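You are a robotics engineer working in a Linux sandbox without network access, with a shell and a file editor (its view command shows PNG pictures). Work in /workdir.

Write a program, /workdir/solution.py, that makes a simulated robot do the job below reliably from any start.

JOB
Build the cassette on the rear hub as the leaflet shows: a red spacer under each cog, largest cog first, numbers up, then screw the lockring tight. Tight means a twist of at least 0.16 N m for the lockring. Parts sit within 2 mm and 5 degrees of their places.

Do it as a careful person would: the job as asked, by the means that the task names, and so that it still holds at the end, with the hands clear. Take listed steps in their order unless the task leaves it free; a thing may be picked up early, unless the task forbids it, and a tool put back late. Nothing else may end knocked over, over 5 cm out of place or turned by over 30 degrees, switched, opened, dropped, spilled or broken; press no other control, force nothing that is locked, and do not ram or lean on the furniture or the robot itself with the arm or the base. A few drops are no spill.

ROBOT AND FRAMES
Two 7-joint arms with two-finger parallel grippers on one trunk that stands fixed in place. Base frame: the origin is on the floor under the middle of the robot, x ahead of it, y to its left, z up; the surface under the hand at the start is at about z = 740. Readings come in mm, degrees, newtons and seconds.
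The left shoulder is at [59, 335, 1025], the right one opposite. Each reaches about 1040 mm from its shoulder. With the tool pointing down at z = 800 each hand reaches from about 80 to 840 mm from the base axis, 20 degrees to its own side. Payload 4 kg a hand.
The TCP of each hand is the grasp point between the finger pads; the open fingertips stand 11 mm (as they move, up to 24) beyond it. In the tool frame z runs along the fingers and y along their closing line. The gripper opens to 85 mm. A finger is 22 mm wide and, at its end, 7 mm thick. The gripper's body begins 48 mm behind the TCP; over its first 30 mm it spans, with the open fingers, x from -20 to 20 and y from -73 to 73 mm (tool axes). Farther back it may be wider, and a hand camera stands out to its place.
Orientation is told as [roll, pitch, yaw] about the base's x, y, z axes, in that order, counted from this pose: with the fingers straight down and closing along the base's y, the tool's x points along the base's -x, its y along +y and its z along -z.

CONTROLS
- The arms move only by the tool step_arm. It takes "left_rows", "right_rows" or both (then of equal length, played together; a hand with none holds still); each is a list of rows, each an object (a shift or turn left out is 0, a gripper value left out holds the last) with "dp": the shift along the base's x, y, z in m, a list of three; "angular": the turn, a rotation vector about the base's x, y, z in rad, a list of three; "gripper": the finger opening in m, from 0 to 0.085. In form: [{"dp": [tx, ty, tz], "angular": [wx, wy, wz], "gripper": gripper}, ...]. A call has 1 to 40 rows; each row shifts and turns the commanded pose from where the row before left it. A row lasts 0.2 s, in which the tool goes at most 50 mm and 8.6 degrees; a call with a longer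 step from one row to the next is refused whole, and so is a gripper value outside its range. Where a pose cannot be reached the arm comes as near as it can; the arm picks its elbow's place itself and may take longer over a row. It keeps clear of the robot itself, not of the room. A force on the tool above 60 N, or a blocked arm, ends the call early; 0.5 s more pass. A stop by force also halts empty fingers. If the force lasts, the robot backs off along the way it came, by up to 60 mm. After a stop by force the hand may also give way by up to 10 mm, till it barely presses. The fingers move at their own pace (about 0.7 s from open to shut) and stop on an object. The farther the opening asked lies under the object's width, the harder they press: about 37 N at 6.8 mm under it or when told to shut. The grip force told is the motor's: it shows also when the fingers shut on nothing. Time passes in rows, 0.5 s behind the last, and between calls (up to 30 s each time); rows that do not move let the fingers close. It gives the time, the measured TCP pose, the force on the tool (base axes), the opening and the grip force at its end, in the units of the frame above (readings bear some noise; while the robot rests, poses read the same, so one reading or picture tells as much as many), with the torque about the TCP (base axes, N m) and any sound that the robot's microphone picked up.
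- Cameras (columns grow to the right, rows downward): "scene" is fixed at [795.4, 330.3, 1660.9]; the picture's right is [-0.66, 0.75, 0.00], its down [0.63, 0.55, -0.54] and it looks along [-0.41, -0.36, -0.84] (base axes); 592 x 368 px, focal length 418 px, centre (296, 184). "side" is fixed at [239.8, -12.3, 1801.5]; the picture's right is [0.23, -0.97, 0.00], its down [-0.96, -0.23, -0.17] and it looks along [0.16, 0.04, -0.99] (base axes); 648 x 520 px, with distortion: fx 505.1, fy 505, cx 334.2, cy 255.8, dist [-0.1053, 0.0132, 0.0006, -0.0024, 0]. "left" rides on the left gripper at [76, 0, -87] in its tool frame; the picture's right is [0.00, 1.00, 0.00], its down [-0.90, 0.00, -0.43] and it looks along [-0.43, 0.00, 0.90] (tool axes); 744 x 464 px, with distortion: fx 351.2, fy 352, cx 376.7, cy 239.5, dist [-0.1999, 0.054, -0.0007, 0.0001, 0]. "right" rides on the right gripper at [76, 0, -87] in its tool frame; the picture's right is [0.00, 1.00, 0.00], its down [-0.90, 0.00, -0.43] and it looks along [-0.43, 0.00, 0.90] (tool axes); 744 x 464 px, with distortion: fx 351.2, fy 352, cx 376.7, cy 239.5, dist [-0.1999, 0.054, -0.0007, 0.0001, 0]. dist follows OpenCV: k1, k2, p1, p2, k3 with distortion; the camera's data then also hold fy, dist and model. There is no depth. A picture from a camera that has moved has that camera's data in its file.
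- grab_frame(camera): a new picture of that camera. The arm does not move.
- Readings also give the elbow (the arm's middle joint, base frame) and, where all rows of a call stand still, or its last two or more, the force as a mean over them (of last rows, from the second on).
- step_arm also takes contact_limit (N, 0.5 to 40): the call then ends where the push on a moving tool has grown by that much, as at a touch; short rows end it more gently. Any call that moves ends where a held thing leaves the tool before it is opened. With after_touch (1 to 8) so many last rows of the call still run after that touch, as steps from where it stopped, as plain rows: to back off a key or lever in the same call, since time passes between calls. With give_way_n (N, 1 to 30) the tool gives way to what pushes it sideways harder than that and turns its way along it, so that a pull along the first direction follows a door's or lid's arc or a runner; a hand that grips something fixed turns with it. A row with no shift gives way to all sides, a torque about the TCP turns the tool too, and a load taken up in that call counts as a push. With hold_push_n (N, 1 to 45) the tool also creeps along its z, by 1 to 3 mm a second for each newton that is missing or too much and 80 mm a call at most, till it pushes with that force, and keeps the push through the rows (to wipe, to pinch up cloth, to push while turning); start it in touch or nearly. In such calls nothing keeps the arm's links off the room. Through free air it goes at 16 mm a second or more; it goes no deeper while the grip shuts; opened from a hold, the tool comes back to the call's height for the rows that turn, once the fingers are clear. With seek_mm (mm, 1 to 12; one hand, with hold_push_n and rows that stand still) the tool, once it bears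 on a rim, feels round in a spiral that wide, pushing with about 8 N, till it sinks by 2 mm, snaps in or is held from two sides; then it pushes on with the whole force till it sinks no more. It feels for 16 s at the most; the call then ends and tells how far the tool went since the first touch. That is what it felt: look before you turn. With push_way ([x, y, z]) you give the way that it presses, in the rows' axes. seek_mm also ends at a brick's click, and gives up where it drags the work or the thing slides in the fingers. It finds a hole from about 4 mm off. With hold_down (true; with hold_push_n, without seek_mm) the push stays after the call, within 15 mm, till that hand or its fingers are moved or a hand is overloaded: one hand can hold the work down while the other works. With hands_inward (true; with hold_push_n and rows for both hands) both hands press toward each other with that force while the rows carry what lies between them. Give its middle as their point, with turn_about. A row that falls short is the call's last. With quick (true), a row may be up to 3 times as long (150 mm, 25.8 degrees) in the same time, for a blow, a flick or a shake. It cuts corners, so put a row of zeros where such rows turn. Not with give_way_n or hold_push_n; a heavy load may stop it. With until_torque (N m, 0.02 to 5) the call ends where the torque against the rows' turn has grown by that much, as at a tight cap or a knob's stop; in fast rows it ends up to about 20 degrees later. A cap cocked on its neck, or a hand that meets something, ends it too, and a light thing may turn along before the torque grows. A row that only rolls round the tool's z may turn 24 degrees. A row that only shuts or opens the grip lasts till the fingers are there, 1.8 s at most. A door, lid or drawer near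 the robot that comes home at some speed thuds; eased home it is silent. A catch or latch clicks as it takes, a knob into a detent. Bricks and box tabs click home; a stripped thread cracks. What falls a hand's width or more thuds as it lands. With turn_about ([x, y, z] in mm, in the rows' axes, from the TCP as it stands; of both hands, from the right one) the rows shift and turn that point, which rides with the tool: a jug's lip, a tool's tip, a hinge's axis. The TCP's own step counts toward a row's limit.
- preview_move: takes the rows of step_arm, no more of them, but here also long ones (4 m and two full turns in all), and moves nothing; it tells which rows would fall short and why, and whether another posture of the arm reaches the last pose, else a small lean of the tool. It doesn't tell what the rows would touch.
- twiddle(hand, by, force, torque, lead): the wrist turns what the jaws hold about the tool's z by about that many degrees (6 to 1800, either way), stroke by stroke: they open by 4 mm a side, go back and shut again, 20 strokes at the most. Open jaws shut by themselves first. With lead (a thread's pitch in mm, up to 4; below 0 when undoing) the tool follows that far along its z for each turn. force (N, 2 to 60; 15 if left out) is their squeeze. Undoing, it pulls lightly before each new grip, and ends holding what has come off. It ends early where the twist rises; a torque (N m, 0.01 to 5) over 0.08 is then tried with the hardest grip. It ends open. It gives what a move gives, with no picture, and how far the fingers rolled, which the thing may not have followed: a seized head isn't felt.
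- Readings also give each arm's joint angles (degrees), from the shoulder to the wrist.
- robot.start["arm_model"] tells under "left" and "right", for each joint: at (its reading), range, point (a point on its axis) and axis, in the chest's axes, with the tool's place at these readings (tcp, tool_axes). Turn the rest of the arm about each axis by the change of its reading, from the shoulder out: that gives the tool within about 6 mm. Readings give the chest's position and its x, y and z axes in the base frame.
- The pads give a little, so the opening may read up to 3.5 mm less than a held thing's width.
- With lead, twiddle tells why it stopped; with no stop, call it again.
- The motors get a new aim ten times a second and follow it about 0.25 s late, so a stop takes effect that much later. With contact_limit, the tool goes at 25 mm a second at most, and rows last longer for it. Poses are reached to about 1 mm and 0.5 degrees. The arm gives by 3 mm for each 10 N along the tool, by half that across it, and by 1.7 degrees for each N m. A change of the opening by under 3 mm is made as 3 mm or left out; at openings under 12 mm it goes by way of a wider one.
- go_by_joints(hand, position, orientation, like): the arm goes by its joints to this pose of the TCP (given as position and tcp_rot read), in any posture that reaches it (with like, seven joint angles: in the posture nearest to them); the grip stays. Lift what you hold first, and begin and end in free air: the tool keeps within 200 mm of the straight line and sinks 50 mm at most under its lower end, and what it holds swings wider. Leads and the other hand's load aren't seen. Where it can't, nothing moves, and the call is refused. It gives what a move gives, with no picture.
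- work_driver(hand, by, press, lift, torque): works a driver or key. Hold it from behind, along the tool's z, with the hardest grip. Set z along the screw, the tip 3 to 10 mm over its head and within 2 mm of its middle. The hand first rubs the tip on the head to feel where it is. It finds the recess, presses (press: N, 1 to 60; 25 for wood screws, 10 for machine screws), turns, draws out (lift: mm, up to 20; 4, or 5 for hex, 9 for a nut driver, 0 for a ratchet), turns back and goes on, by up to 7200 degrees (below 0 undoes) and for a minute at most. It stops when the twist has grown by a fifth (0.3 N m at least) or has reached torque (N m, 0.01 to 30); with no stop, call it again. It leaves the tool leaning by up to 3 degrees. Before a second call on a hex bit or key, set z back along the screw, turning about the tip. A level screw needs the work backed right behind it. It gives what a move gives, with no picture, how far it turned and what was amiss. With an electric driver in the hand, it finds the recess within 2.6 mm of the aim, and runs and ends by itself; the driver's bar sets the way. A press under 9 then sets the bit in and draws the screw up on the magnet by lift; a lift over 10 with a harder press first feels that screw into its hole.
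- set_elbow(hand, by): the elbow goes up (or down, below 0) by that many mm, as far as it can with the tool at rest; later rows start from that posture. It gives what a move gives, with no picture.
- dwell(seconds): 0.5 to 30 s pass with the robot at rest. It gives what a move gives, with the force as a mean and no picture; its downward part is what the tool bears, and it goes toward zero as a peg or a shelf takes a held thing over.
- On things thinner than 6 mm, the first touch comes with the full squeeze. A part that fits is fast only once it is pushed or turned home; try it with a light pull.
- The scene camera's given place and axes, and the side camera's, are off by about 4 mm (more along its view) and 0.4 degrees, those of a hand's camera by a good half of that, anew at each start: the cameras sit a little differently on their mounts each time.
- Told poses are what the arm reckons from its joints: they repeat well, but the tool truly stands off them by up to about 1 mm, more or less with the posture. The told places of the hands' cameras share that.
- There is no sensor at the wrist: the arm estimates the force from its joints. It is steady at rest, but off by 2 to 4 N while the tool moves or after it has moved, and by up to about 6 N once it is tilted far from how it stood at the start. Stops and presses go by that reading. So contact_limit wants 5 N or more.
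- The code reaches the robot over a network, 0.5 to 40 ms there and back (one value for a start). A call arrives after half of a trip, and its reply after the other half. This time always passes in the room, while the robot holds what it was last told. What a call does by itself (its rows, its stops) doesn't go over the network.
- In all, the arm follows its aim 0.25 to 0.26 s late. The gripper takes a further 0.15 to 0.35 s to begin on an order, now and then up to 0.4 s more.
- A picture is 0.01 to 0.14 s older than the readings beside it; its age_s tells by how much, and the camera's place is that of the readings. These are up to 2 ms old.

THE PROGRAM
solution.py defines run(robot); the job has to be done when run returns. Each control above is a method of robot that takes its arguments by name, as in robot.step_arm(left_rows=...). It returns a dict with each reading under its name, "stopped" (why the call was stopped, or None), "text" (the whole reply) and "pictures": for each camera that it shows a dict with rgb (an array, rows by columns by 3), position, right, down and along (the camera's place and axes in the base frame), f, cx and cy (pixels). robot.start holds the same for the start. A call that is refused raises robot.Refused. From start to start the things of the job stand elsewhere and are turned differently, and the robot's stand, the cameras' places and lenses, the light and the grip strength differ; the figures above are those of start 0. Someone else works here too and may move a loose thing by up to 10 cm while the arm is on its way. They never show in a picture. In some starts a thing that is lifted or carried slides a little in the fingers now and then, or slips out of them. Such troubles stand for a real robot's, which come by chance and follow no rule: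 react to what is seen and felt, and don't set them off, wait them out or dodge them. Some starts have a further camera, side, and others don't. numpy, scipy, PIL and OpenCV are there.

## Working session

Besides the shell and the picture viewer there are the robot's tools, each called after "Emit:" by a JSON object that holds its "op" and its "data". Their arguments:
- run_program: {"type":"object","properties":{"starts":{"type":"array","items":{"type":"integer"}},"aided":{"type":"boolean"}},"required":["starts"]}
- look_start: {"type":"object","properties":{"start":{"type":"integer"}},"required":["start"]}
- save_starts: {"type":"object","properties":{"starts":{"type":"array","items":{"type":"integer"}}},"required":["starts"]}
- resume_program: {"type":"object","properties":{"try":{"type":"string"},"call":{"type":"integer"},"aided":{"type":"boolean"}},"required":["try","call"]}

Start 0 reads:
clock: 0.0
left_position: [406.6, 214.5, 1125.5]
left_tcp_rot: [0.0, 0.1, 0.1]
left_contact_force: [0.0, 0.0, 0.0]
left_ft_torque: [0.0, 0.0, 0.0]
left_finger_gap: 85.2
left_grip_force: 0.0
left_joint angles: [-11.8, 9.6, -36.4, 83.4, 5.6, 89.0, 155.6]
left_elbow: [122.9, 350.0, 1440.2]
right_position: [419.0, -189.9, 1105.6]
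right_tcp_rot: [0.0, 0.0, 0.1]
right_contact_force: [0.0, 0.0, 0.0]
right_ft_torque: [0.0, 0.0, 0.0]
right_finger_gap: 85.2
right_grip_force: 0.0
right_joint angles: [-21.7, 17.7, -58.9, 83.3, 15.1, 87.4, 143.3]
right_elbow: [170.8, -383.1, 1427.1]
chest position: [0.0, 0.0, 1024.9]
chest axes: [[1.0, 0.0004, 0.0], [-0.0004, 1.0, 0.0], [0.0, 0.0, 1.0]]
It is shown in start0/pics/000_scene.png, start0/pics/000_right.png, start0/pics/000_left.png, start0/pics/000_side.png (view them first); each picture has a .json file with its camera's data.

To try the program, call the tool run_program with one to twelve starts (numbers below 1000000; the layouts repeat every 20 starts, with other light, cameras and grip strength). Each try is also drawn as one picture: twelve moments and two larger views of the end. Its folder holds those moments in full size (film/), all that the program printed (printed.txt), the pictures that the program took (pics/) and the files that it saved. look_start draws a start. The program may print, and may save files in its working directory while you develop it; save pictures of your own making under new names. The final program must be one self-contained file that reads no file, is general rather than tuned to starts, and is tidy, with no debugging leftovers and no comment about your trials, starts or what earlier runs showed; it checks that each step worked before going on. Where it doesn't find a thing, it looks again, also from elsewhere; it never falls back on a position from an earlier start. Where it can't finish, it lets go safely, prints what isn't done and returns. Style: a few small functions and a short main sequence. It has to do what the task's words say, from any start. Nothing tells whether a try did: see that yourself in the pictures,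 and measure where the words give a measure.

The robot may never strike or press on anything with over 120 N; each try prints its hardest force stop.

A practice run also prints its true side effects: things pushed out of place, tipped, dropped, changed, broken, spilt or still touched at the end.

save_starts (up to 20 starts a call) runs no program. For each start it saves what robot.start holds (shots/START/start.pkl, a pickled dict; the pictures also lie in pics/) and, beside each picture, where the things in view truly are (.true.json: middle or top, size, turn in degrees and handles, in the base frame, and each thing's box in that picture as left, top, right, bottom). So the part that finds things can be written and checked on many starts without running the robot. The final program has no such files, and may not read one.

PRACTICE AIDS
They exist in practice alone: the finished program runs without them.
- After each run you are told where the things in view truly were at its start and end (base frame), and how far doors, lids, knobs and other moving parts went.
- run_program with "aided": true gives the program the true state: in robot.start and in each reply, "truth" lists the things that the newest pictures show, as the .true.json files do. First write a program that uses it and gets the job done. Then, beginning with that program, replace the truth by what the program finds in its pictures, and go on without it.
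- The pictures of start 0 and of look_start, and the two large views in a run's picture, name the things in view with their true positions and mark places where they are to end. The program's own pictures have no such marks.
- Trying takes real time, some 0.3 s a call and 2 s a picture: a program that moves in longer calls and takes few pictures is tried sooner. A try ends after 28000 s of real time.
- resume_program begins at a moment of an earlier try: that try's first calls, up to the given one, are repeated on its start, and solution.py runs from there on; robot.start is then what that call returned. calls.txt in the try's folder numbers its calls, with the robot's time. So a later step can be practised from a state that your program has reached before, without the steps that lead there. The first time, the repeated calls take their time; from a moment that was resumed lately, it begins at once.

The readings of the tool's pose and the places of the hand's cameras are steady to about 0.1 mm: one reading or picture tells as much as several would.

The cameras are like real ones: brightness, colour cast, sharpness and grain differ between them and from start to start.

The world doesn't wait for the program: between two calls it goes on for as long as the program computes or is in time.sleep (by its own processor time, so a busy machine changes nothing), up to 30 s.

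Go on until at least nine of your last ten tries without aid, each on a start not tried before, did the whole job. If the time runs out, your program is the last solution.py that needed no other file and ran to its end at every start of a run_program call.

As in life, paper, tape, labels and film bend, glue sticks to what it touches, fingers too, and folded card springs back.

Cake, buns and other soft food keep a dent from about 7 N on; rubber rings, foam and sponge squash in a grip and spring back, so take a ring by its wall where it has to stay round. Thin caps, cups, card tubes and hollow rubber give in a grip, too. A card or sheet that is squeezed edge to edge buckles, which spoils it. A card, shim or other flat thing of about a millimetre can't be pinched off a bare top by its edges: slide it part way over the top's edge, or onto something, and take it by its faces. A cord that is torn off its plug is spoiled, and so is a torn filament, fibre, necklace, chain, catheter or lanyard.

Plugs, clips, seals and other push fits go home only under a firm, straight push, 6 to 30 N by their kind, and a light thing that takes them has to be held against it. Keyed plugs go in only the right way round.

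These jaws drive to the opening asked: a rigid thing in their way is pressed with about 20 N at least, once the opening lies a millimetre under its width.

```bash
cd /workdir; ls -laR . | head -60; cat start0/pics/*.json; nproc; free -g; python3 -c "import cv2, scipy, numpy; print(cv2.__version__, scipy.__version__, numpy.__version__)"; python3 --version
```

```text
.:
total 16
drwxr-xr-x  4 agent agent 4096 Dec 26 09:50 .
drwxr-xr-x 22 root  root  4096 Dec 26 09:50 ..
drwxr-xr-x  2 agent agent 4096 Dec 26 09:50 pics
drwxr-xr-x  3 agent agent 4096 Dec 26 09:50 start0

./pics:
total 8
drwxr-xr-x 2 agent agent 4096 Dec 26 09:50 .
drwxr-xr-x 4 agent agent 4096 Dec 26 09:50 ..

./start0:
total 12
drwxr-xr-x 3 agent agent 4096 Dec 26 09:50 .
drwxr-xr-x 4 agent agent 4096 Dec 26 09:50 ..
drwxr-xr-x 2 agent agent 4096 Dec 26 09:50 pics

./start0/pics:
total 2060
drwxr-xr-x 2 agent agent   4096 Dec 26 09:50 .
drwxr-xr-x 3 agent agent   4096 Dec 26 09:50 ..
-rw-r--r-- 1 agent agent    270 Jan  1  1970 000_left.json
-rw-r--r-- 1 agent agent 515005 Jan  1  1970 000_left.png
-rw-r--r-- 1 agent agent    274 Jan  1  1970 000_right.json
-rw-r--r-- 1 agent agent 552121 Jan  1  1970 000_right.png
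-rw-r--r-- 1 agent agent    196 Jan  1  1970 000_scene.json
-rw-r--r-- 1 agent agent 416454 Jan  1  1970 000_scene.png
-rw-r--r-- 1 agent agent    275 Jan  1  1970 000_side.json
-rw-r--r-- 1 agent agent 595263 Jan  1  1970 000_side.png
{"position": [330.7, 214.4, 1211.9], "right": [-0.0012, 1.0, -0.0017], "down": [0.903, 0.0018, 0.4297], "along": [0.4297, -0.001, -0.903], "f": 351.2, "cx": 376.7, "cy": 239.5, "fy": 352.0, "dist": [-0.1999, 0.054, -0.0007, 0.0001, 0], "model": "radial", "age_s": 0.026}{"position": [342.6, -189.4, 1193.3], "right": [-0.0002, 1.0, -0.0008], "down": [0.9022, 0.0004, 0.4315], "along": [0.4315, -0.0006, -0.9022], "f": 351.2, "cx": 376.7, "cy": 239.5, "fy": 352.0, "dist": [-0.1999, 0.054, -0.0007, 0.0001, 0], "model": "radial", "age_s": 0.037}{"position": [795.4, 330.3, 1660.9], "right": [-0.6612, 0.7502, 0.0], "down": [0.6293, 0.5547, -0.5443], "along": [-0.4083, -0.3599, -0.8389], "f": 418.1, "cx": 296.0, "cy": 184.0, "age_s": 0.037}{"position": [239.8, -12.3, 1801.5], "right": [0.2311, -0.9729, 0.0], "down": [-0.9591, -0.2278, -0.1683], "along": [0.1637, 0.0389, -0.9857], "f": 505.1, "cx": 334.2, "cy": 255.8, "fy": 505.0, "dist": [-0.1053, 0.0132, 0.0006, -0.0024, 0], "model": "radial", "age_s": 0.031}2
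               total        used        free      shared  buff/cache   available
Mem:               3           0           3           0           0           3
Swap:              0           0           0
4.12.0 1.16.1 2.3.5
Python 3.13.15
```

View /workdir/start0/pics/000_scene.png

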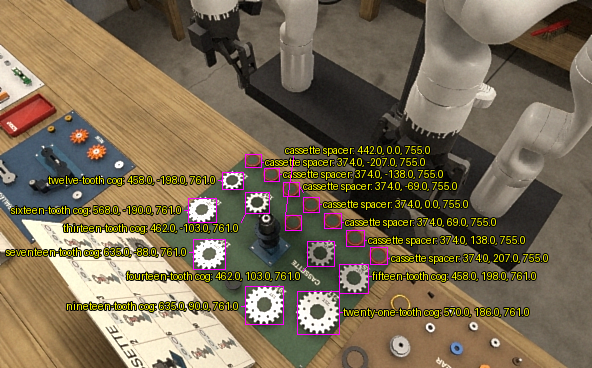

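View /workdir/start0/pics/000_right.png

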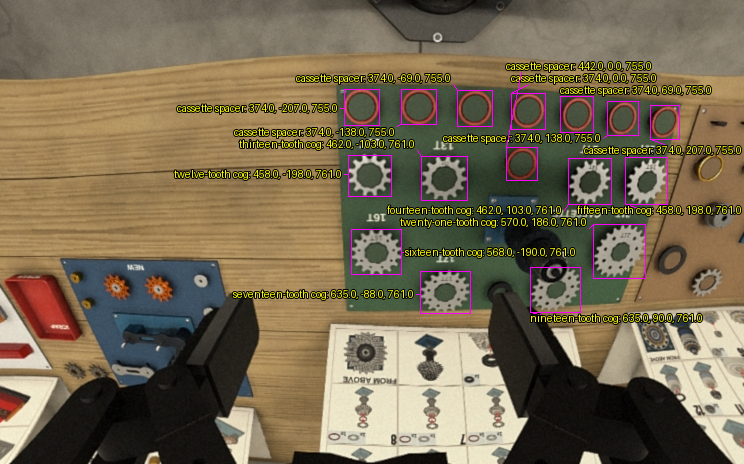

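View /workdir/start0/pics/000_left.png

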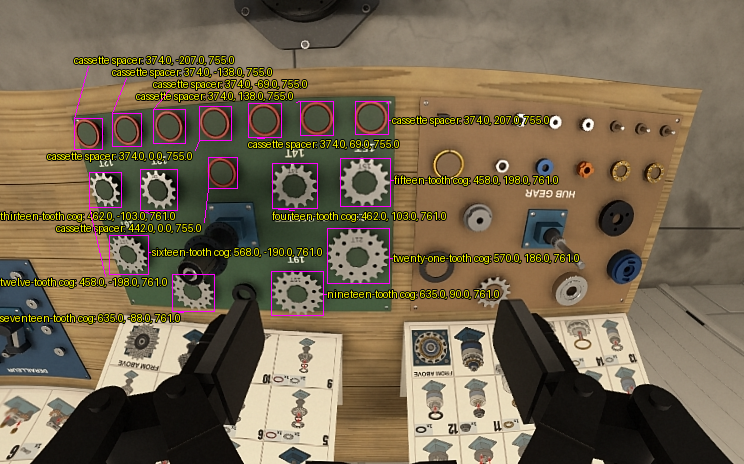

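View /workdir/start0/pics/000_side.png

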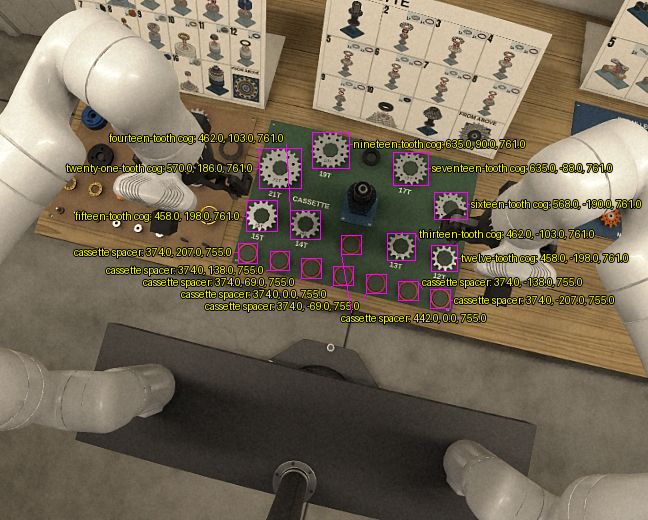

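Emit:
{"op": "save_starts", "data": {"starts": [0,1,2,3,4,5,6,7,8,9,10,11,12,13,14,15,16,17,18,19]}}

```text
shots/0: start.pkl, pics/000_scene.true.json, pics/000_right.true.json, pics/000_left.true.json, pics/000_side.true.json
shots/1: start.pkl, pics/000_scene.true.json, pics/000_right.true.json, pics/000_left.true.json, pics/000_side.true.json
shots/2: start.pkl, pics/000_scene.true.json, pics/000_right.true.json, pics/000_left.true.json, pics/000_side.true.json
shots/3: start.pkl, pics/000_scene.true.json, pics/000_right.true.json, pics/000_left.true.json, pics/000_side.true.json
shots/4: start.pkl, pics/000_scene.true.json, pics/000_right.true.json, pics/000_left.true.json, pics/000_side.true.json
shots/5: start.pkl, pics/000_scene.true.json, pics/000_right.true.json, pics/000_left.true.json, pics/000_side.true.json
shots/6: start.pkl, pics/000_scene.true.json, pics/000_right.true.json, pics/000_left.true.json, pics/000_side.true.json
shots/7: start.pkl, pics/000_scene.true.json, pics/000_right.true.json, pics/000_left.true.json, pics/000_side.true.json
shots/8: start.pkl, pics/000_scene.true.json, pics/000_right.true.json, pics/000_left.true.json, pics/000_side.true.json
shots/9: start.pkl, pics/000_scene.true.json, pics/000_right.true.json, pics/000_left.true.json, pics/000_side.true.json
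shots/10: start.pkl, pics/000_scene.true.json, pics/000_right.true.json, pics/000_left.true.json, pics/000_side.true.json
shots/11: start.pkl, pics/000_scene.true.json, pics/000_right.true.json, pics/000_left.true.json, pics/000_side.true.json
shots/12: start.pkl, pics/000_scene.true.json, pics/000_right.true.json, pics/000_left.true.json, pics/000_side.true.json
shots/13: start.pkl, pics/000_scene.true.json, pics/000_right.true.json, pics/000_left.true.json, pics/000_side.true.json
shots/14: start.pkl, pics/000_scene.true.json, pics/000_right.true.json, pics/000_left.true.json, pics/000_side.true.json
shots/15: start.pkl, pics/000_scene.true.json, pics/000_right.true.json, pics/000_left.true.json, pics/000_side.true.json
shots/16: start.pkl, pics/000_scene.true.json, pics/000_right.true.json, pics/000_left.true.json, pics/000_side.true.json
shots/17: start.pkl, pics/000_scene.true.json, pics/000_right.true.json, pics/000_left.true.json, pics/000_side.true.json
shots/18: start.pkl, pics/000_scene.true.json, pics/000_right.true.json, pics/000_left.true.json, pics/000_side.true.json
shots/19: start.pkl, pics/000_scene.true.json, pics/000_right.true.json, pics/000_left.true.json, pics/000_side.true.json
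```

```bash
cd /workdir; ls -R shots/0 shots/1; cat shots/0/pics/000_left.true.json; echo; python3 -c "
import pickle
d=pickle.load(open('shots/0/start.pkl','rb'))
for k,v in d.items():
    if k=='pictures':
        for c,p in v.items(): print(c,{a:(b if a!='rgb' else b.shape) for a,b in p.items()})
    else: print(k,':',v)
"
```

```text
shots/0:
pics
start.pkl

shots/0/pics:
000_left.json
000_left.png
000_left.true.json
000_right.json
000_right.png
000_right.true.json
000_scene.json
000_scene.png
000_scene.true.json
000_side.json
000_side.png
000_side.true.json

shots/1:
pics
start.pkl

shots/1/pics:
000_left.json
000_left.png
000_left.true.json
000_right.json
000_right.png
000_right.true.json
000_scene.json
000_scene.png
000_scene.true.json
000_side.json
000_side.png
000_side.true.json
{"time_s": 0.0, "things": [{"name": "cassette spacer", "centre": [374.0, 207.0, 755.0], "size": [41.0, 41.0, 3.0], "yaw": -90.0, "tilt": 0, "foot_top_z": [754.0, 757.0], "box": [355, 101, 388, 134]}, {"name": "twenty-one-tooth cog", "centre": [570.0, 186.0, 761.0], "size": [89.0, 89.0, 2.0], "yaw": -90.0, "tilt": 0, "foot_top_z": [760.0, 762.0], "box": [327, 228, 389, 283]}, {"name": "cassette spacer", "centre": [374.0, 138.0, 755.0], "size": [41.0, 41.0, 3.0], "yaw": -90.0, "tilt": 0, "foot_top_z": [754.0, 757.0], "box": [300, 101, 333, 135]}, {"name": "nineteen-tooth cog", "centre": [635.0, 90.0, 761.0], "size": [81.0, 81.0, 2.0], "yaw": -90.0, "tilt": 0, "foot_top_z": [760.0, 762.0], "box": [271, 271, 323, 315]}, {"name": "cassette spacer", "centre": [374.0, 69.0, 755.0], "size": [41.0, 41.0, 3.0], "yaw": -90.0, "tilt": 0, "foot_top_z": [754.0, 757.0], "box": [248, 103, 281, 137]}, {"name": "seventeen-tooth cog", "centre": [635.0, -88.0, 761.0], "size": [73.0, 73.0, 2.0], "yaw": -90.0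, "tilt": 0, "foot_top_z": [760.0, 762.0], "box": [172, 274, 214, 311]}, {"name": "cassette spacer", "centre": [374.0, 0.0, 755.0], "size": [41.0, 41.0, 3.0], "yaw": -90.0, "tilt": 0, "foot_top_z": [754.0, 757.0], "box": [199, 106, 231, 140]}, {"name": "sixteen-tooth cog", "centre": [568.0, -190.0, 761.0], "size": [69.0, 69.0, 2.0], "yaw": -90.0, "tilt": 0, "foot_top_z": [760.0, 762.0], "box": [109, 235, 148, 274]}, {"name": "cassette spacer", "centre": [374.0, -69.0, 755.0], "size": [41.0, 41.0, 3.0], "yaw": -90.0, "tilt": 0, "foot_top_z": [754.0, 757.0], "box": [153, 109, 185, 143]}, {"name": "fifteen-tooth cog", "centre": [458.0, 198.0, 761.0], "size": [65.0, 65.0, 2.0], "yaw": -90.0, "tilt": 0, "foot_top_z": [760.0, 762.0], "box": [340, 158, 390, 206]}, {"name": "cassette spacer", "centre": [374.0, -138.0, 755.0], "size": [41.0, 41.0, 3.0], "yaw": -90.0, "tilt": 0, "foot_top_z": [754.0, 757.0], "box": [112, 113, 141, 146]}, {"name": "fourteen-tooth cog", "centre": [462.0, 103.0, 761.0], "size": [61.0, 61.0, 2.0], "yaw": -90.0, "tilt": 0, "foot_top_z": [760.0, 762.0], "box": [272, 163, 317, 208]}, {"name": "cassette spacer", "centre": [374.0, -207.0, 755.0], "size": [41.0, 41.0, 3.0], "yaw": -90.0, "tilt": 0, "foot_top_z": [754.0, 757.0], "box": [74, 118, 102, 149]}, {"name": "thirteen-tooth cog", "centre": [462.0, -103.0, 761.0], "size": [57.0, 57.0, 2.0], "yaw": -90.0, "tilt": 0, "foot_top_z": [760.0, 762.0], "box": [140, 169, 177, 210]}, {"name": "cassette spacer", "centre": [442.0, 0.0, 755.0], "size": [41.0, 41.0, 3.0], "yaw": -90.0, "tilt": 0, "foot_top_z": [754.0, 757.0], "box": [208, 157, 237, 188]}, {"name": "twelve-tooth cog", "centre": [458.0, -198.0, 761.0], "size": [53.0, 53.0, 2.0], "yaw": -90.0, "tilt": 0, "foot_top_z": [760.0, 762.0], "box": [89, 172,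 121, 207]}]}
stopped : None
text : clock: 0.0
left_position: [406.6, 214.5, 1125.5]
left_tcp_rot: [0.0, 0.1, 0.1]
left_contact_force: [0.0, 0.0, 0.0]
left_ft_torque: [0.0, 0.0, 0.0]
left_finger_gap: 85.2
left_grip_force: 0.0
left_joint angles: [-11.8, 9.6, -36.4, 83.4, 5.6, 89.0, 155.6]
left_elbow: [122.9, 350.0, 1440.2]
right_position: [419.0, -189.9, 1105.6]
right_tcp_rot: [0.0, 0.0, 0.1]
right_contact_force: [0.0, 0.0, 0.0]
right_ft_torque: [0.0, 0.0, 0.0]
right_finger_gap: 85.2
right_grip_force: 0.0
right_joint angles: [-21.7, 17.7, -58.9, 83.3, 15.1, 87.4, 143.3]
right_elbow: [170.8, -383.1, 1427.1]
chest position: [0.0, 0.0, 1024.9]
chest axes: [[1.0, 0.0004, 0.0], [-0.0004, 1.0, 0.0], [0.0, 0.0, 1.0]]
clock : 0.0
left_position : [406.6, 214.5, 1125.5]
left_tcp_rot : [0.0, 0.1, 0.1]
left_contact_force : [0.0, 0.0, 0.0]
left_ft_torque : [0.0, 0.0, 0.0]
left_finger_gap : 85.2
left_grip_force : 0.0
left_joint angles : [-11.8, 9.6, -36.4, 83.4, 5.6, 89.0, 155.6]
left_elbow : [122.9, 350.0, 1440.2]
right_position : [419.0, -189.9, 1105.6]
right_tcp_rot : [0.0, 0.0, 0.1]
right_contact_force : [0.0, 0.0, 0.0]
right_ft_torque : [0.0, 0.0, 0.0]
right_finger_gap : 85.2
right_grip_force : 0.0
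right_joint angles : [-21.7, 17.7, -58.9, 83.3, 15.1, 87.4, 143.3]
right_elbow : [170.8, -383.1, 1427.1]
chest position : [0.0, 0.0, 1024.9]
chest axes : [[1.0, 0.0004, 0.0], [-0.0004, 1.0, 0.0], [0.0, 0.0, 1.0]]
scene {'position': array([ 795.4,  330.3, 1660.9]), 'right': array([-0.6612,  0.7502,  0.    ]), 'down': array([ 0.6293,  0.5547, -0.5443]), 'along': array([-0.4083, -0.3599, -0.8389]), 'f': 418.1, 'cx': 296.0, 'cy': 184.0, 'age_s': 0.037, 'rgb': (368, 592, 3)}
right {'position': array([ 342.6, -189.4, 1193.3]), 'right': array([-2.e-04,  1.e+00, -8.e-04]), 'down': array([9.022e-01, 4.000e-04, 4.315e-01]), 'along': array([ 4.315e-01, -6.000e-04, -9.022e-01]), 'f': 351.2, 'cx': 376.7, 'cy': 239.5, 'fy': 352.0, 'dist': array([-1.999e-01,  5.400e-02, -7.000e-04,  1.000e-04,  0.000e+00]), 'model': 'radial', 'age_s': 0.037, 'rgb': (464, 744, 3)}
left {'position': array([ 330.7,  214.4, 1211.9]), 'right': array([-0.0012,  1.    , -0.0017]), 'down': array([0.903 , 0.0018, 0.4297]), 'along': array([ 0.4297, -0.001 , -0.903 ]), 'f': 351.2, 'cx': 376.7, 'cy': 239.5, 'fy': 352.0, 'dist': array([-1.999e-01,  5.400e-02, -7.000e-04,  1.000e-04,  0.000e+00]), 'model': 'radial', 'age_s': 0.026, 'rgb': (464, 744, 3)}
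side {'position': array([ 239.8,  -12.3, 1801.5]), 'right': array([ 0.2311, -0.9729,  0.    ]), 'down': array([-0.9591, -0.2278, -0.1683]), 'along': array([ 0.1637,  0.0389, -0.9857]), 'f': 505.1, 'cx': 334.2, 'cy': 255.8, 'fy': 505.0, 'dist': array([-0.1053,  0.0132,  0.0006, -0.0024,  0.    ]), 'model': 'radial', 'age_s': 0.031, 'rgb': (520, 648, 3)}
arm_model : {'left': {'at': [-11.82, 9.58, -36.44, 83.36, 5.63, 88.95, 155.56], 'range': [[-175.0, 175.0], [-126.0, 126.0], [-175.0, 175.0], [2.0, 145.0], [-175.0, 175.0], [-117.0, 117.0], [-175.0, 175.0]], 'point': [[60.0, 330.0, -128.4], [58.9, 335.3, 0.0], [91.9, 348.7, 207.4], [123.5, 350.1, 415.5], [310.8, 258.4, 412.2], [407.2, 214.5, 410.2], [407.0, 214.3, 242.7]], 'axis': [[0.0, 0.0, -1.0], [-0.2048, 0.9788, 0.0], [0.1628, 0.0341, 0.9861], [0.4085, 0.9074, -0.0988], [0.9109, -0.4122, -0.019], [0.4122, 0.9111, -0.0008], [-0.001, -0.0004, -1.0]], 'slides': [False, False, False, False, False, False, False], 'tcp': [406.8, 214.2, 100.7], 'tool_axes': [[-1.0, -0.0018, 0.001], [-0.0018, 1.0, -0.0004], [-0.001, -0.0004, -1.0]]}, 'right': {'at': [-21.68, 17.67, -58.95, 83.28, 15.1, 87.43, 143.32], 'range': [[-175.0, 175.0], [-126.0, 126.0], [-175.0, 175.0], [2.0, 145.0], [-175.0, 175.0], [-117.0, 117.0], [-175.0, 175.0]], 'point': [[60.0, -330.0, -128.4], [58.0, -335.0, 0.0], [115.0, -364.5, 200.5], [170.7, -383.1, 402.6], [334.0, -253.7, 395.0], [418.8, -190.2, 390.4], [418.8, -190.1, 222.9]], 'axis': [[0.0, 0.0, 1.0], [0.3694, 0.9293, 0.0], [-0.2821, 0.1121, -0.9528], [-0.568, 0.7808, 0.26], [-0.8009, -0.5972, 0.044], [-0.5978, 0.8016, -0.0002], [-0.0008, -0.0003, 1.0]], 'slides': [False, False, False, False, False, False, False], 'tcp': [418.9, -190.0, 80.9], 'tool_axes': [[-1.0, -0.0006, -0.0008], [-0.0006, 1.0, 0.0003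], [0.0008, 0.0003, -1.0]]}}
```

```bash
cd /workdir; python3 -c "
import pickle,json,glob
for s in range(20):
    d=pickle.load(open(f'shots/{s}/start.pkl','rb'))
    T={}
    allt=[]
    for f in sorted(glob.glob(f'shots/{s}/pics/*.true.json')):
        for t in json.load(open(f))['things']:
            k=(t['name'],tuple(t['centre']))
            if k not in T: T[k]=t
    print('START',s,d['left_position'],d['left_tcp_rot'],d['right_position'],d['right_tcp_rot'],d['chest position'], {c:(p['rgb'].shape,round(p['f'])) for c,p in d['pictures'].items()})
    print('   ',[ (k[0].split('-')[0].replace('cassette ',''),)+tuple(int(x) for x in k[1])+(t['yaw'],) for k,t in T.items()])
"
```

```text
START 0 [406.6, 214.5, 1125.5] [0.0, 0.1, 0.1] [419.0, -189.9, 1105.6] [0.0, 0.0, 0.1] [0.0, 0.0, 1024.9] {'scene': ((368, 592, 3), 418), 'right': ((464, 744, 3), 351), 'left': ((464, 744, 3), 351), 'side': ((520, 648, 3), 505)}
    [('spacer', 374, 207, 755, -90.0), ('twenty', 570, 186, 761, -90.0), ('spacer', 374, 138, 755, -90.0), ('nineteen', 635, 90, 761, -90.0), ('spacer', 374, 69, 755, -90.0), ('seventeen', 635, -88, 761, -90.0), ('spacer', 374, 0, 755, -90.0), ('sixteen', 568, -190, 761, -90.0), ('spacer', 374, -69, 755, -90.0), ('fifteen', 458, 198, 761, -90.0), ('spacer', 374, -138, 755, -90.0), ('fourteen', 462, 103, 761, -90.0), ('spacer', 374, -207, 755, -90.0), ('thirteen', 462, -103, 761, -90.0), ('spacer', 442, 0, 755, -90.0), ('twelve', 458, -198, 761, -90.0)]
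START 1 [373.7, 268.1, 1163.4] [0.0, -0.1, 0.0] [442.9, -123.6, 1122.3] [0.0, 0.0, 0.0] [0.0, 0.0, 1024.8] {'scene': ((368, 592, 3), 382), 'right': ((464, 744, 3), 351), 'left': ((464, 744, 3), 351), 'side': ((520, 648, 3), 535)}
    [('spacer', 424, 257, 755, -90.0), ('twenty', 620, 236, 761, -90.0), ('spacer', 424, 188, 755, -90.0), ('nineteen', 685, 140, 761, -90.0), ('spacer', 424, 119, 755, -90.0), ('seventeen', 685, -38, 761, -90.0), ('spacer', 424, 50, 755, -90.0), ('sixteen', 618, -140, 761, -90.0), ('spacer', 423, -19, 755, -90.0), ('fifteen', 508, 249, 761, -88.0), ('spacer', 424, -88, 755, -90.0), ('fourteen', 512, 153, 761, -90.0), ('spacer', 424, -157, 755, -90.0), ('thirteen', 512, -53, 761, -90.0), ('spacer', 492, 50, 755, -90.0), ('twelve', 508, -148, 761, -90.0)]
START 2 [390.4, 241.9, 1172.3] [-0.1, 0.0, -0.1] [368.8, -73.2, 1144.6] [0.0, 0.0, 0.0] [0.1, 0.1, 1024.8] {'scene': ((368, 592, 3), 506), 'right': ((464, 744, 3), 351), 'left': ((464, 744, 3), 351), 'side': ((520, 648, 3), 598)}
    [('spacer', 474, 257, 755, -90.0), ('twenty', 670, 236, 761, -90.0), ('spacer', 474, 188, 755, -90.0), ('nineteen', 735, 140, 761, -90.0), ('spacer', 474, 119, 755, -90.0), ('seventeen', 735, -38, 761, -90.0), ('spacer', 474, 50, 755, -90.0), ('sixteen', 668, -140, 761, -90.0), ('spacer', 474, -19, 755, -90.0), ('fifteen', 558, 248, 761, -90.0), ('spacer', 474, -88, 755, -90.0), ('fourteen', 562, 153, 761, -90.0), ('spacer', 474, -157, 755, -90.0), ('thirteen', 562, -53, 761, -90.0), ('spacer', 542, 51, 755, -91.0), ('twelve', 558, -148, 761, -90.0)]
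START 3 [356.6, 121.6, 1162.2] [0.0, -0.1, 0.0] [337.4, -166.1, 1173.5] [0.0, 0.0, 0.0] [-0.1, 0.0, 1024.8] {'scene': ((368, 592, 3), 506), 'right': ((464, 744, 3), 351), 'left': ((464, 744, 3), 351), 'side': ((520, 648, 3), 462)}
    [('spacer', 324, 157, 755, -90.0), ('twenty', 520, 136, 761, -90.0), ('spacer', 324, 88, 755, -90.0), ('nineteen', 585, 40, 761, -90.0), ('spacer', 324, 19, 755, -90.0), ('seventeen', 585, -138, 761, -90.0), ('spacer', 324, -50, 755, -90.0), ('sixteen', 518, -240, 761, -90.0), ('spacer', 324, -119, 755, -90.0), ('fifteen', 408, 148, 761, -90.0), ('spacer', 324, -188, 755, -90.0), ('fourteen', 412, 53, 761, -90.0), ('spacer', 324, -257, 755, -90.0), ('thirteen', 412, -153, 761, -90.0), ('spacer', 392, -50, 755, -90.0), ('twelve', 408, -248, 761, -89.0)]
START 4 [354.4, 125.8, 1158.1] [0.0, 0.0, 0.0] [398.5, -230.1, 1114.2] [0.0, -0.1, 0.0] [0.1, 0.0, 1025.1] {'scene': ((368, 592, 3), 505), 'right': ((464, 744, 3), 351), 'left': ((464, 744, 3), 351), 'side': ((520, 648, 3), 470)}
    [('spacer', 274, 157, 755, -90.0), ('twenty', 470, 136, 761, -90.0), ('spacer', 274, 88, 755, -90.0), ('nineteen', 535, 40, 761, -90.0), ('spacer', 274, 19, 755, -90.0), ('seventeen', 535, -138, 761, -90.0), ('spacer', 274, -50, 755, -90.0), ('sixteen', 468, -240, 761, -90.0), ('spacer', 274, -119, 755, -90.0), ('fifteen', 358, 148, 761, -90.0), ('spacer', 274, -188, 755, -90.0), ('fourteen', 363, 53, 761, -91.0), ('spacer', 274, -257, 755, -90.0), ('thirteen', 362, -153, 761, -90.0), ('spacer', 342, -50, 755, -90.0), ('twelve', 358, -248, 761, -90.0)]
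START 5 [340.3, 160.4, 1176.0] [0.0, 0.0, 0.1] [359.4, -110.3, 1178.9] [0.0, 0.0, 0.1] [0.0, 0.2, 1024.7] {'scene': ((368, 592, 3), 499), 'right': ((464, 744, 3), 351), 'left': ((464, 744, 3), 351), 'side': ((520, 648, 3), 558)}
    [('spacer', 424, 257, 755, -90.0), ('twenty', 620, 236, 761, -90.0), ('spacer', 424, 188, 755, -90.0), ('nineteen', 685, 140, 761, -90.0), ('spacer', 424, 119, 755, -90.0), ('seventeen', 685, -38, 761, -90.0), ('spacer', 424, 50, 755, -90.0), ('sixteen', 618, -140, 761, -90.0), ('spacer', 424, -19, 755, -90.0), ('fifteen', 508, 248, 761, -90.0), ('spacer', 424, -88, 755, -90.0), ('fourteen', 512, 153, 761, -90.0), ('spacer', 424, -157, 755, -90.0), ('thirteen', 512, -53, 761, -90.0), ('spacer', 492, 50, 755, -90.0), ('twelve', 508, -148, 761, -90.0)]
START 6 [461.8, 285.9, 1083.6] [0.0, 0.0, 0.0] [368.3, -72.9, 1160.4] [0.0, 0.1, 0.0] [-0.0, 0.1, 1024.9] {'scene': ((368, 592, 3), 384), 'right': ((464, 744, 3), 351), 'left': ((464, 744, 3), 351), 'side': ((520, 648, 3), 640)}
    [('spacer', 274, 257, 755, -90.0), ('twenty', 470, 236, 761, -90.0), ('spacer', 274, 188, 755, -90.0), ('nineteen', 535, 140, 761, -90.0), ('spacer', 274, 119, 755, -90.0), ('seventeen', 535, -38, 761, -90.0), ('spacer', 274, 50, 755, -90.0), ('sixteen', 468, -140, 761, -90.0), ('spacer', 274, -19, 755, -90.0), ('fifteen', 358, 248, 761, -90.0), ('spacer', 274, -88, 755, -90.0), ('fourteen', 362, 153, 761, -90.0), ('spacer', 274, -157, 755, -90.0), ('thirteen', 362, -53, 761, -90.0), ('spacer', 342, 50, 755, -90.0), ('twelve', 358, -148, 761, -90.0)]
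START 7 [391.1, 243.2, 1143.9] [0.0, 0.0, 0.0] [373.3, -45.7, 1125.8] [0.0, 0.0, 0.0] [-0.0, -0.2, 1024.7] {'scene': ((368, 592, 3), 506), 'right': ((464, 744, 3), 351), 'left': ((464, 744, 3), 351), 'side': ((520, 648, 3), 520)}
    [('spacer', 374, 307, 755, -90.0), ('twenty', 570, 286, 761, -90.0), ('spacer', 374, 238, 755, -90.0), ('nineteen', 635, 190, 761, -90.0), ('spacer', 374, 169, 755, -90.0), ('seventeen', 635, 12, 761, -90.0), ('spacer', 374, 100, 755, -90.0), ('sixteen', 568, -90, 761, -90.0), ('spacer', 374, 31, 755, -90.0), ('fifteen', 458, 298, 761, -90.0), ('spacer', 374, -38, 755, -90.0), ('fourteen', 462, 203, 761, -90.0), ('spacer', 374, -107, 755, -90.0), ('thirteen', 462, -3, 761, -90.0), ('spacer', 442, 100, 755, -90.0), ('twelve', 458, -98, 761, -90.0)]
START 8 [411.5, 205.7, 1079.4] [-0.1, -0.1, 0.1] [451.7, -88.6, 1054.5] [0.0, 0.0, -0.1] [-0.2, 0.0, 1024.8] {'scene': ((368, 592, 3), 505), 'right': ((464, 744, 3), 351), 'left': ((464, 744, 3), 351), 'side': ((520, 648, 3), 640)}
    [('spacer', 324, 257, 755, -90.0), ('twenty', 520, 236, 761, -90.0), ('spacer', 324, 188, 755, -90.0), ('nineteen', 585, 140, 761, -90.0), ('spacer', 324, 119, 755, -90.0), ('seventeen', 585, -38, 761, -90.0), ('spacer', 324, 50, 755, -90.0), ('sixteen', 518, -140, 761, -90.0), ('spacer', 324, -19, 755, -90.0), ('fifteen', 408, 248, 761, -90.0), ('spacer', 324, -88, 755, -90.0), ('fourteen', 412, 153, 761, -90.0), ('spacer', 324, -157, 755, -90.0), ('thirteen', 412, -53, 761, -90.0), ('spacer', 392, 50, 755, -90.0), ('twelve', 408, -148, 761, -90.0)]
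START 9 [431.7, 158.7, 1138.9] [0.0, 0.0, 0.0] [434.7, -152.7, 1135.5] [0.0, -0.1, 0.1] [-0.0, 0.1, 1024.8] {'scene': ((368, 592, 3), 506), 'right': ((464, 744, 3), 351), 'left': ((464, 744, 3), 351), 'side': ((520, 648, 3), 640)}
    [('spacer', 374, 207, 755, -90.0), ('twenty', 570, 186, 761, -90.0), ('spacer', 374, 138, 755, -90.0), ('nineteen', 635, 90, 761, -90.0), ('spacer', 374, 69, 755, -90.0), ('seventeen', 635, -88, 761, -90.0), ('spacer', 374, 0, 755, -90.0), ('sixteen', 568, -190, 761, -90.0), ('spacer', 374, -69, 755, -90.0), ('fifteen', 457, 198, 761, -84.0), ('spacer', 374, -138, 755, -90.0), ('fourteen', 462, 103, 761, -90.0), ('spacer', 374, -207, 755, -90.0), ('thirteen', 462, -103, 761, -90.0), ('spacer', 442, 0, 755, -90.0), ('twelve', 458, -198, 761, -90.0)]
START 10 [342.7, 154.8, 1183.2] [0.0, 0.0, 0.0] [406.7, -214.3, 1106.6] [0.1, -0.1, -0.1] [0.0, 0.1, 1024.8] {'scene': ((368, 592, 3), 506), 'right': ((464, 744, 3), 351), 'left': ((464, 744, 3), 351), 'side': ((520, 648, 3), 640)}
    [('spacer', 474, 157, 755, -90.0), ('twenty', 670, 136, 761, -90.0), ('spacer', 474, 88, 755, -90.0), ('nineteen', 735, 40, 761, -90.0), ('spacer', 474, 19, 755, -90.0), ('seventeen', 735, -138, 761, -90.0), ('spacer', 474, -50, 755, -90.0), ('sixteen', 668, -240, 761, -90.0), ('spacer', 474, -119, 755, -90.0), ('fifteen', 558, 148, 761, -90.0), ('spacer', 474, -188, 755, -90.0), ('fourteen', 562, 53, 761, -90.0), ('spacer', 474, -257, 755, -90.0), ('thirteen', 562, -153, 761, -90.0), ('spacer', 542, -50, 755, -90.0), ('twelve', 558, -248, 761, -90.0)]
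START 11 [371.5, 56.6, 1129.7] [0.0, 0.1, 0.1] [387.4, -248.0, 1116.9] [0.0, -0.1, 0.0] [-0.2, 0.1, 1025.0] {'scene': ((368, 592, 3), 498), 'right': ((464, 744, 3), 351), 'left': ((464, 744, 3), 351), 'side': ((520, 648, 3), 450)}
    [('spacer', 274, 107, 755, -90.0), ('twenty', 470, 86, 761, -90.0), ('spacer', 274, 38, 755, -90.0), ('nineteen', 535, -10, 761, -90.0), ('spacer', 274, -31, 755, -90.0), ('seventeen', 535, -188, 761, -90.0), ('spacer', 274, -100, 755, -90.0), ('sixteen', 468, -290, 761, -90.0), ('spacer', 274, -169, 755, -90.0), ('fifteen', 358, 98, 761, -90.0), ('spacer', 274, -238, 755, -90.0), ('fourteen', 362, 3, 761, -90.0), ('spacer', 274, -307, 755, -90.0), ('thirteen', 362, -203, 761, -90.0), ('spacer', 342, -100, 755, -90.0), ('twelve', 358, -298, 761, -90.0)]
START 12 [431.6, 159.3, 1146.6] [0.0, -0.1, 0.1] [456.7, -294.9, 1082.8] [0.1, -0.1, 0.0] [-0.1, -0.2, 1024.8] {'scene': ((368, 592, 3), 446), 'right': ((464, 744, 3), 351), 'left': ((464, 744, 3), 351), 'side': ((520, 648, 3), 463)}
    [('spacer', 274, 157, 755, -90.0), ('twenty', 470, 136, 761, -90.0), ('spacer', 274, 88, 755, -90.0), ('nineteen', 535, 40, 761, -90.0), ('spacer', 274, 19, 755, -90.0), ('seventeen', 535, -138, 761, -90.0), ('spacer', 274, -50, 755, -90.0), ('sixteen', 468, -240, 761, -90.0), ('spacer', 274, -119, 755, -90.0), ('fifteen', 358, 148, 761, -85.0), ('spacer', 274, -188, 755, -90.0), ('fourteen', 362, 53, 761, -90.0), ('spacer', 274, -257, 755, -90.0), ('thirteen', 362, -153, 761, -90.0), ('spacer', 342, -50, 755, -90.0), ('twelve', 358, -248, 761, -90.0)]
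START 13 [443.1, 121.8, 1097.4] [0.0, 0.0, 0.1] [394.7, -235.4, 1162.2] [0.0, 0.0, 0.1] [0.0, 0.1, 1024.8] {'scene': ((368, 592, 3), 438), 'right': ((464, 744, 3), 351), 'left': ((464, 744, 3), 351), 'side': ((520, 648, 3), 446)}
    [('spacer', 474, 107, 755, -90.0), ('twenty', 670, 86, 761, -90.0), ('spacer', 474, 38, 755, -90.0), ('nineteen', 735, -10, 761, -90.0), ('spacer', 474, -31, 755, -90.0), ('seventeen', 735, -188, 761, -90.0), ('spacer', 474, -100, 755, -90.0), ('sixteen', 668, -290, 761, -90.0), ('spacer', 474, -169, 755, -90.0), ('fifteen', 558, 98, 761, -90.0), ('spacer', 474, -238, 755, -90.0), ('fourteen', 562, 3, 761, -90.0), ('spacer', 474, -307, 755, -90.0), ('thirteen', 562, -203, 761, -90.0), ('spacer', 542, -100, 755, -90.0), ('twelve', 558, -298, 761, -90.0)]
START 14 [417.5, 192.6, 1087.2] [0.0, 0.0, 0.0] [443.3, -123.0, 1112.6] [0.0, 0.0, 0.0] [-0.1, -0.1, 1025.0] {'scene': ((368, 592, 3), 500), 'right': ((464, 744, 3), 351), 'left': ((464, 744, 3), 351), 'side': ((520, 648, 3), 492)}
    [('spacer', 324, 207, 755, -90.0), ('twenty', 520, 186, 761, -90.0), ('spacer', 324, 138, 755, -90.0), ('nineteen', 585, 90, 761, -90.0), ('spacer', 324, 69, 755, -90.0), ('seventeen', 585, -88, 761, -90.0), ('spacer', 324, 0, 755, -90.0), ('sixteen', 518, -190, 761, -90.0), ('spacer', 324, -69, 755, -90.0), ('fifteen', 408, 198, 761, -90.0), ('spacer', 324, -138, 755, -90.0), ('fourteen', 412, 103, 761, -90.0), ('spacer', 324, -207, 755, -90.0), ('thirteen', 412, -103, 761, -90.0), ('spacer', 392, 0, 755, -90.0), ('twelve', 408, -198, 761, -90.0)]
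START 15 [381.6, 255.7, 1154.1] [-0.1, 0.0, 0.0] [363.5, -97.9, 1141.4] [0.0, 0.0, 0.0] [-0.1, -0.2, 1024.8] {'scene': ((368, 592, 3), 422), 'right': ((464, 744, 3), 351), 'left': ((464, 744, 3), 351), 'side': ((520, 648, 3), 640)}
    [('spacer', 424, 257, 755, -90.0), ('twenty', 620, 236, 761, -90.0), ('spacer', 424, 188, 755, -90.0), ('nineteen', 685, 140, 761, -90.0), ('spacer', 424, 119, 755, -90.0), ('seventeen', 685, -38, 761, -90.0), ('spacer', 424, 50, 755, -90.0), ('sixteen', 617, -139, 761, -89.0), ('spacer', 424, -19, 755, -90.0), ('fifteen', 508, 248, 761, -90.0), ('spacer', 424, -88, 755, -90.0), ('fourteen', 512, 153, 761, -90.0), ('spacer', 424, -157, 755, -90.0), ('thirteen', 512, -53, 761, -90.0), ('spacer', 492, 50, 755, -90.0), ('twelve', 508, -148, 761, -90.0)]
START 16 [419.0, 188.7, 1151.2] [0.0, 0.0, 0.0] [355.8, -122.4, 1171.8] [0.1, 0.1, -0.2] [-0.1, 0.1, 1024.8] {'scene': ((368, 592, 3), 484), 'right': ((464, 744, 3), 351), 'left': ((464, 744, 3), 351), 'side': ((520, 648, 3), 506)}
    [('spacer', 424, 207, 755, -90.0), ('twenty', 620, 186, 761, -90.0), ('spacer', 424, 138, 755, -90.0), ('nineteen', 685, 90, 761, -90.0), ('spacer', 424, 69, 755, -90.0), ('seventeen', 685, -88, 761, -90.0), ('spacer', 424, 0, 755, -90.0), ('sixteen', 618, -190, 761, -90.0), ('spacer', 424, -69, 755, -90.0), ('fifteen', 508, 198, 761, -90.0), ('spacer', 424, -138, 755, -90.0), ('fourteen', 512, 103, 761, -90.0), ('spacer', 424, -207, 755, -90.0), ('thirteen', 512, -103, 761, -90.0), ('spacer', 492, 0, 755, -90.0), ('twelve', 508, -198, 761, -90.0)]
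START 17 [424.8, 176.9, 1150.4] [0.0, 0.0, 0.0] [385.9, -249.3, 1147.4] [0.1, 0.0, 0.0] [-0.0, 0.1, 1025.0] {'scene': ((368, 592, 3), 506), 'right': ((464, 744, 3), 351), 'left': ((464, 744, 3), 351), 'side': ((520, 648, 3), 640)}
    [('spacer', 374, 157, 755, -90.0), ('twenty', 570, 136, 761, -90.0), ('spacer', 374, 88, 755, -90.0), ('nineteen', 635, 40, 761, -90.0), ('spacer', 374, 19, 755, -90.0), ('seventeen', 635, -138, 761, -90.0), ('spacer', 374, -50, 755, -90.0), ('sixteen', 568, -240, 761, -90.0), ('spacer', 374, -119, 755, -90.0), ('fifteen', 458, 148, 761, -90.0), ('spacer', 374, -188, 755, -90.0), ('fourteen', 462, 53, 761, -90.0), ('spacer', 374, -257, 755, -90.0), ('thirteen', 462, -153, 761, -90.0), ('spacer', 442, -50, 755, -90.0), ('twelve', 458, -248, 761, -90.0)]
START 18 [351.6, 133.9, 1163.0] [0.0, 0.0, 0.0] [402.6, -221.5, 1119.9] [0.0, 0.0, 0.0] [0.1, 0.2, 1024.9] {'scene': ((368, 592, 3), 439), 'right': ((464, 744, 3), 351), 'left': ((464, 744, 3), 351), 'side': ((520, 648, 3), 509)}
    [('spacer', 424, 157, 755, -90.0), ('twenty', 620, 136, 761, -90.0), ('spacer', 424, 88, 755, -90.0), ('nineteen', 685, 40, 761, -90.0), ('spacer', 425, 19, 755, -92.0), ('seventeen', 685, -138, 761, -90.0), ('spacer', 424, -50, 755, -90.0), ('sixteen', 618, -240, 761, -90.0), ('spacer', 424, -119, 755, -90.0), ('fifteen', 508, 148, 761, -90.0), ('spacer', 424, -188, 755, -90.0), ('fourteen', 512, 53, 761, -90.0), ('spacer', 424, -257, 755, -90.0), ('thirteen', 512, -153, 761, -90.0), ('spacer', 492, -50, 755, -90.0), ('twelve', 508, -248, 761, -90.0)]
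START 19 [415.9, 196.3, 1114.8] [-0.1, 0.0, 0.1] [442.7, -123.5, 1094.0] [0.0, 0.0, 0.1] [0.0, 0.1, 1024.8] {'scene': ((368, 592, 3), 439), 'right': ((464, 744, 3), 351), 'left': ((464, 744, 3), 351), 'side': ((520, 648, 3), 464)}
    [('spacer', 374, 257, 755, -90.0), ('twenty', 570, 236, 761, -90.0), ('spacer', 374, 188, 755, -90.0), ('nineteen', 635, 140, 761, -90.0), ('spacer', 374, 119, 755, -90.0), ('seventeen', 635, -38, 761, -90.0), ('spacer', 374, 50, 755, -90.0), ('sixteen', 568, -140, 761, -90.0), ('spacer', 374, -19, 755, -90.0), ('fifteen', 458, 248, 761, -90.0), ('spacer', 374, -88, 755, -90.0), ('fourteen', 462, 153, 761, -90.0), ('spacer', 374, -157, 755, -90.0), ('thirteen', 462, -53, 761, -90.0), ('spacer', 442, 50, 755, -90.0), ('twelve', 458, -148, 761, -90.0)]
```

```bash
cd /workdir; mkdir -p v; python3 -c "
import pickle,cv2,numpy as np
ims=[]
for s in range(20):
    d=pickle.load(open(f'shots/{s}/start.pkl','rb'))
    im=d['pictures']['left']['rgb'][:,:,::-1]
    im=cv2.resize(im,(496,310),interpolation=cv2.INTER_AREA).copy()
    cv2.putText(im,str(s),(5,25),0,1,(0,255,255),2)
    ims.append(im)
cv2.imwrite('v/m1.png',np.vstack([np.hstack(ims[i*4:i*4+4]) for i in range(5)]))
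"
```

```text
(no output)
```

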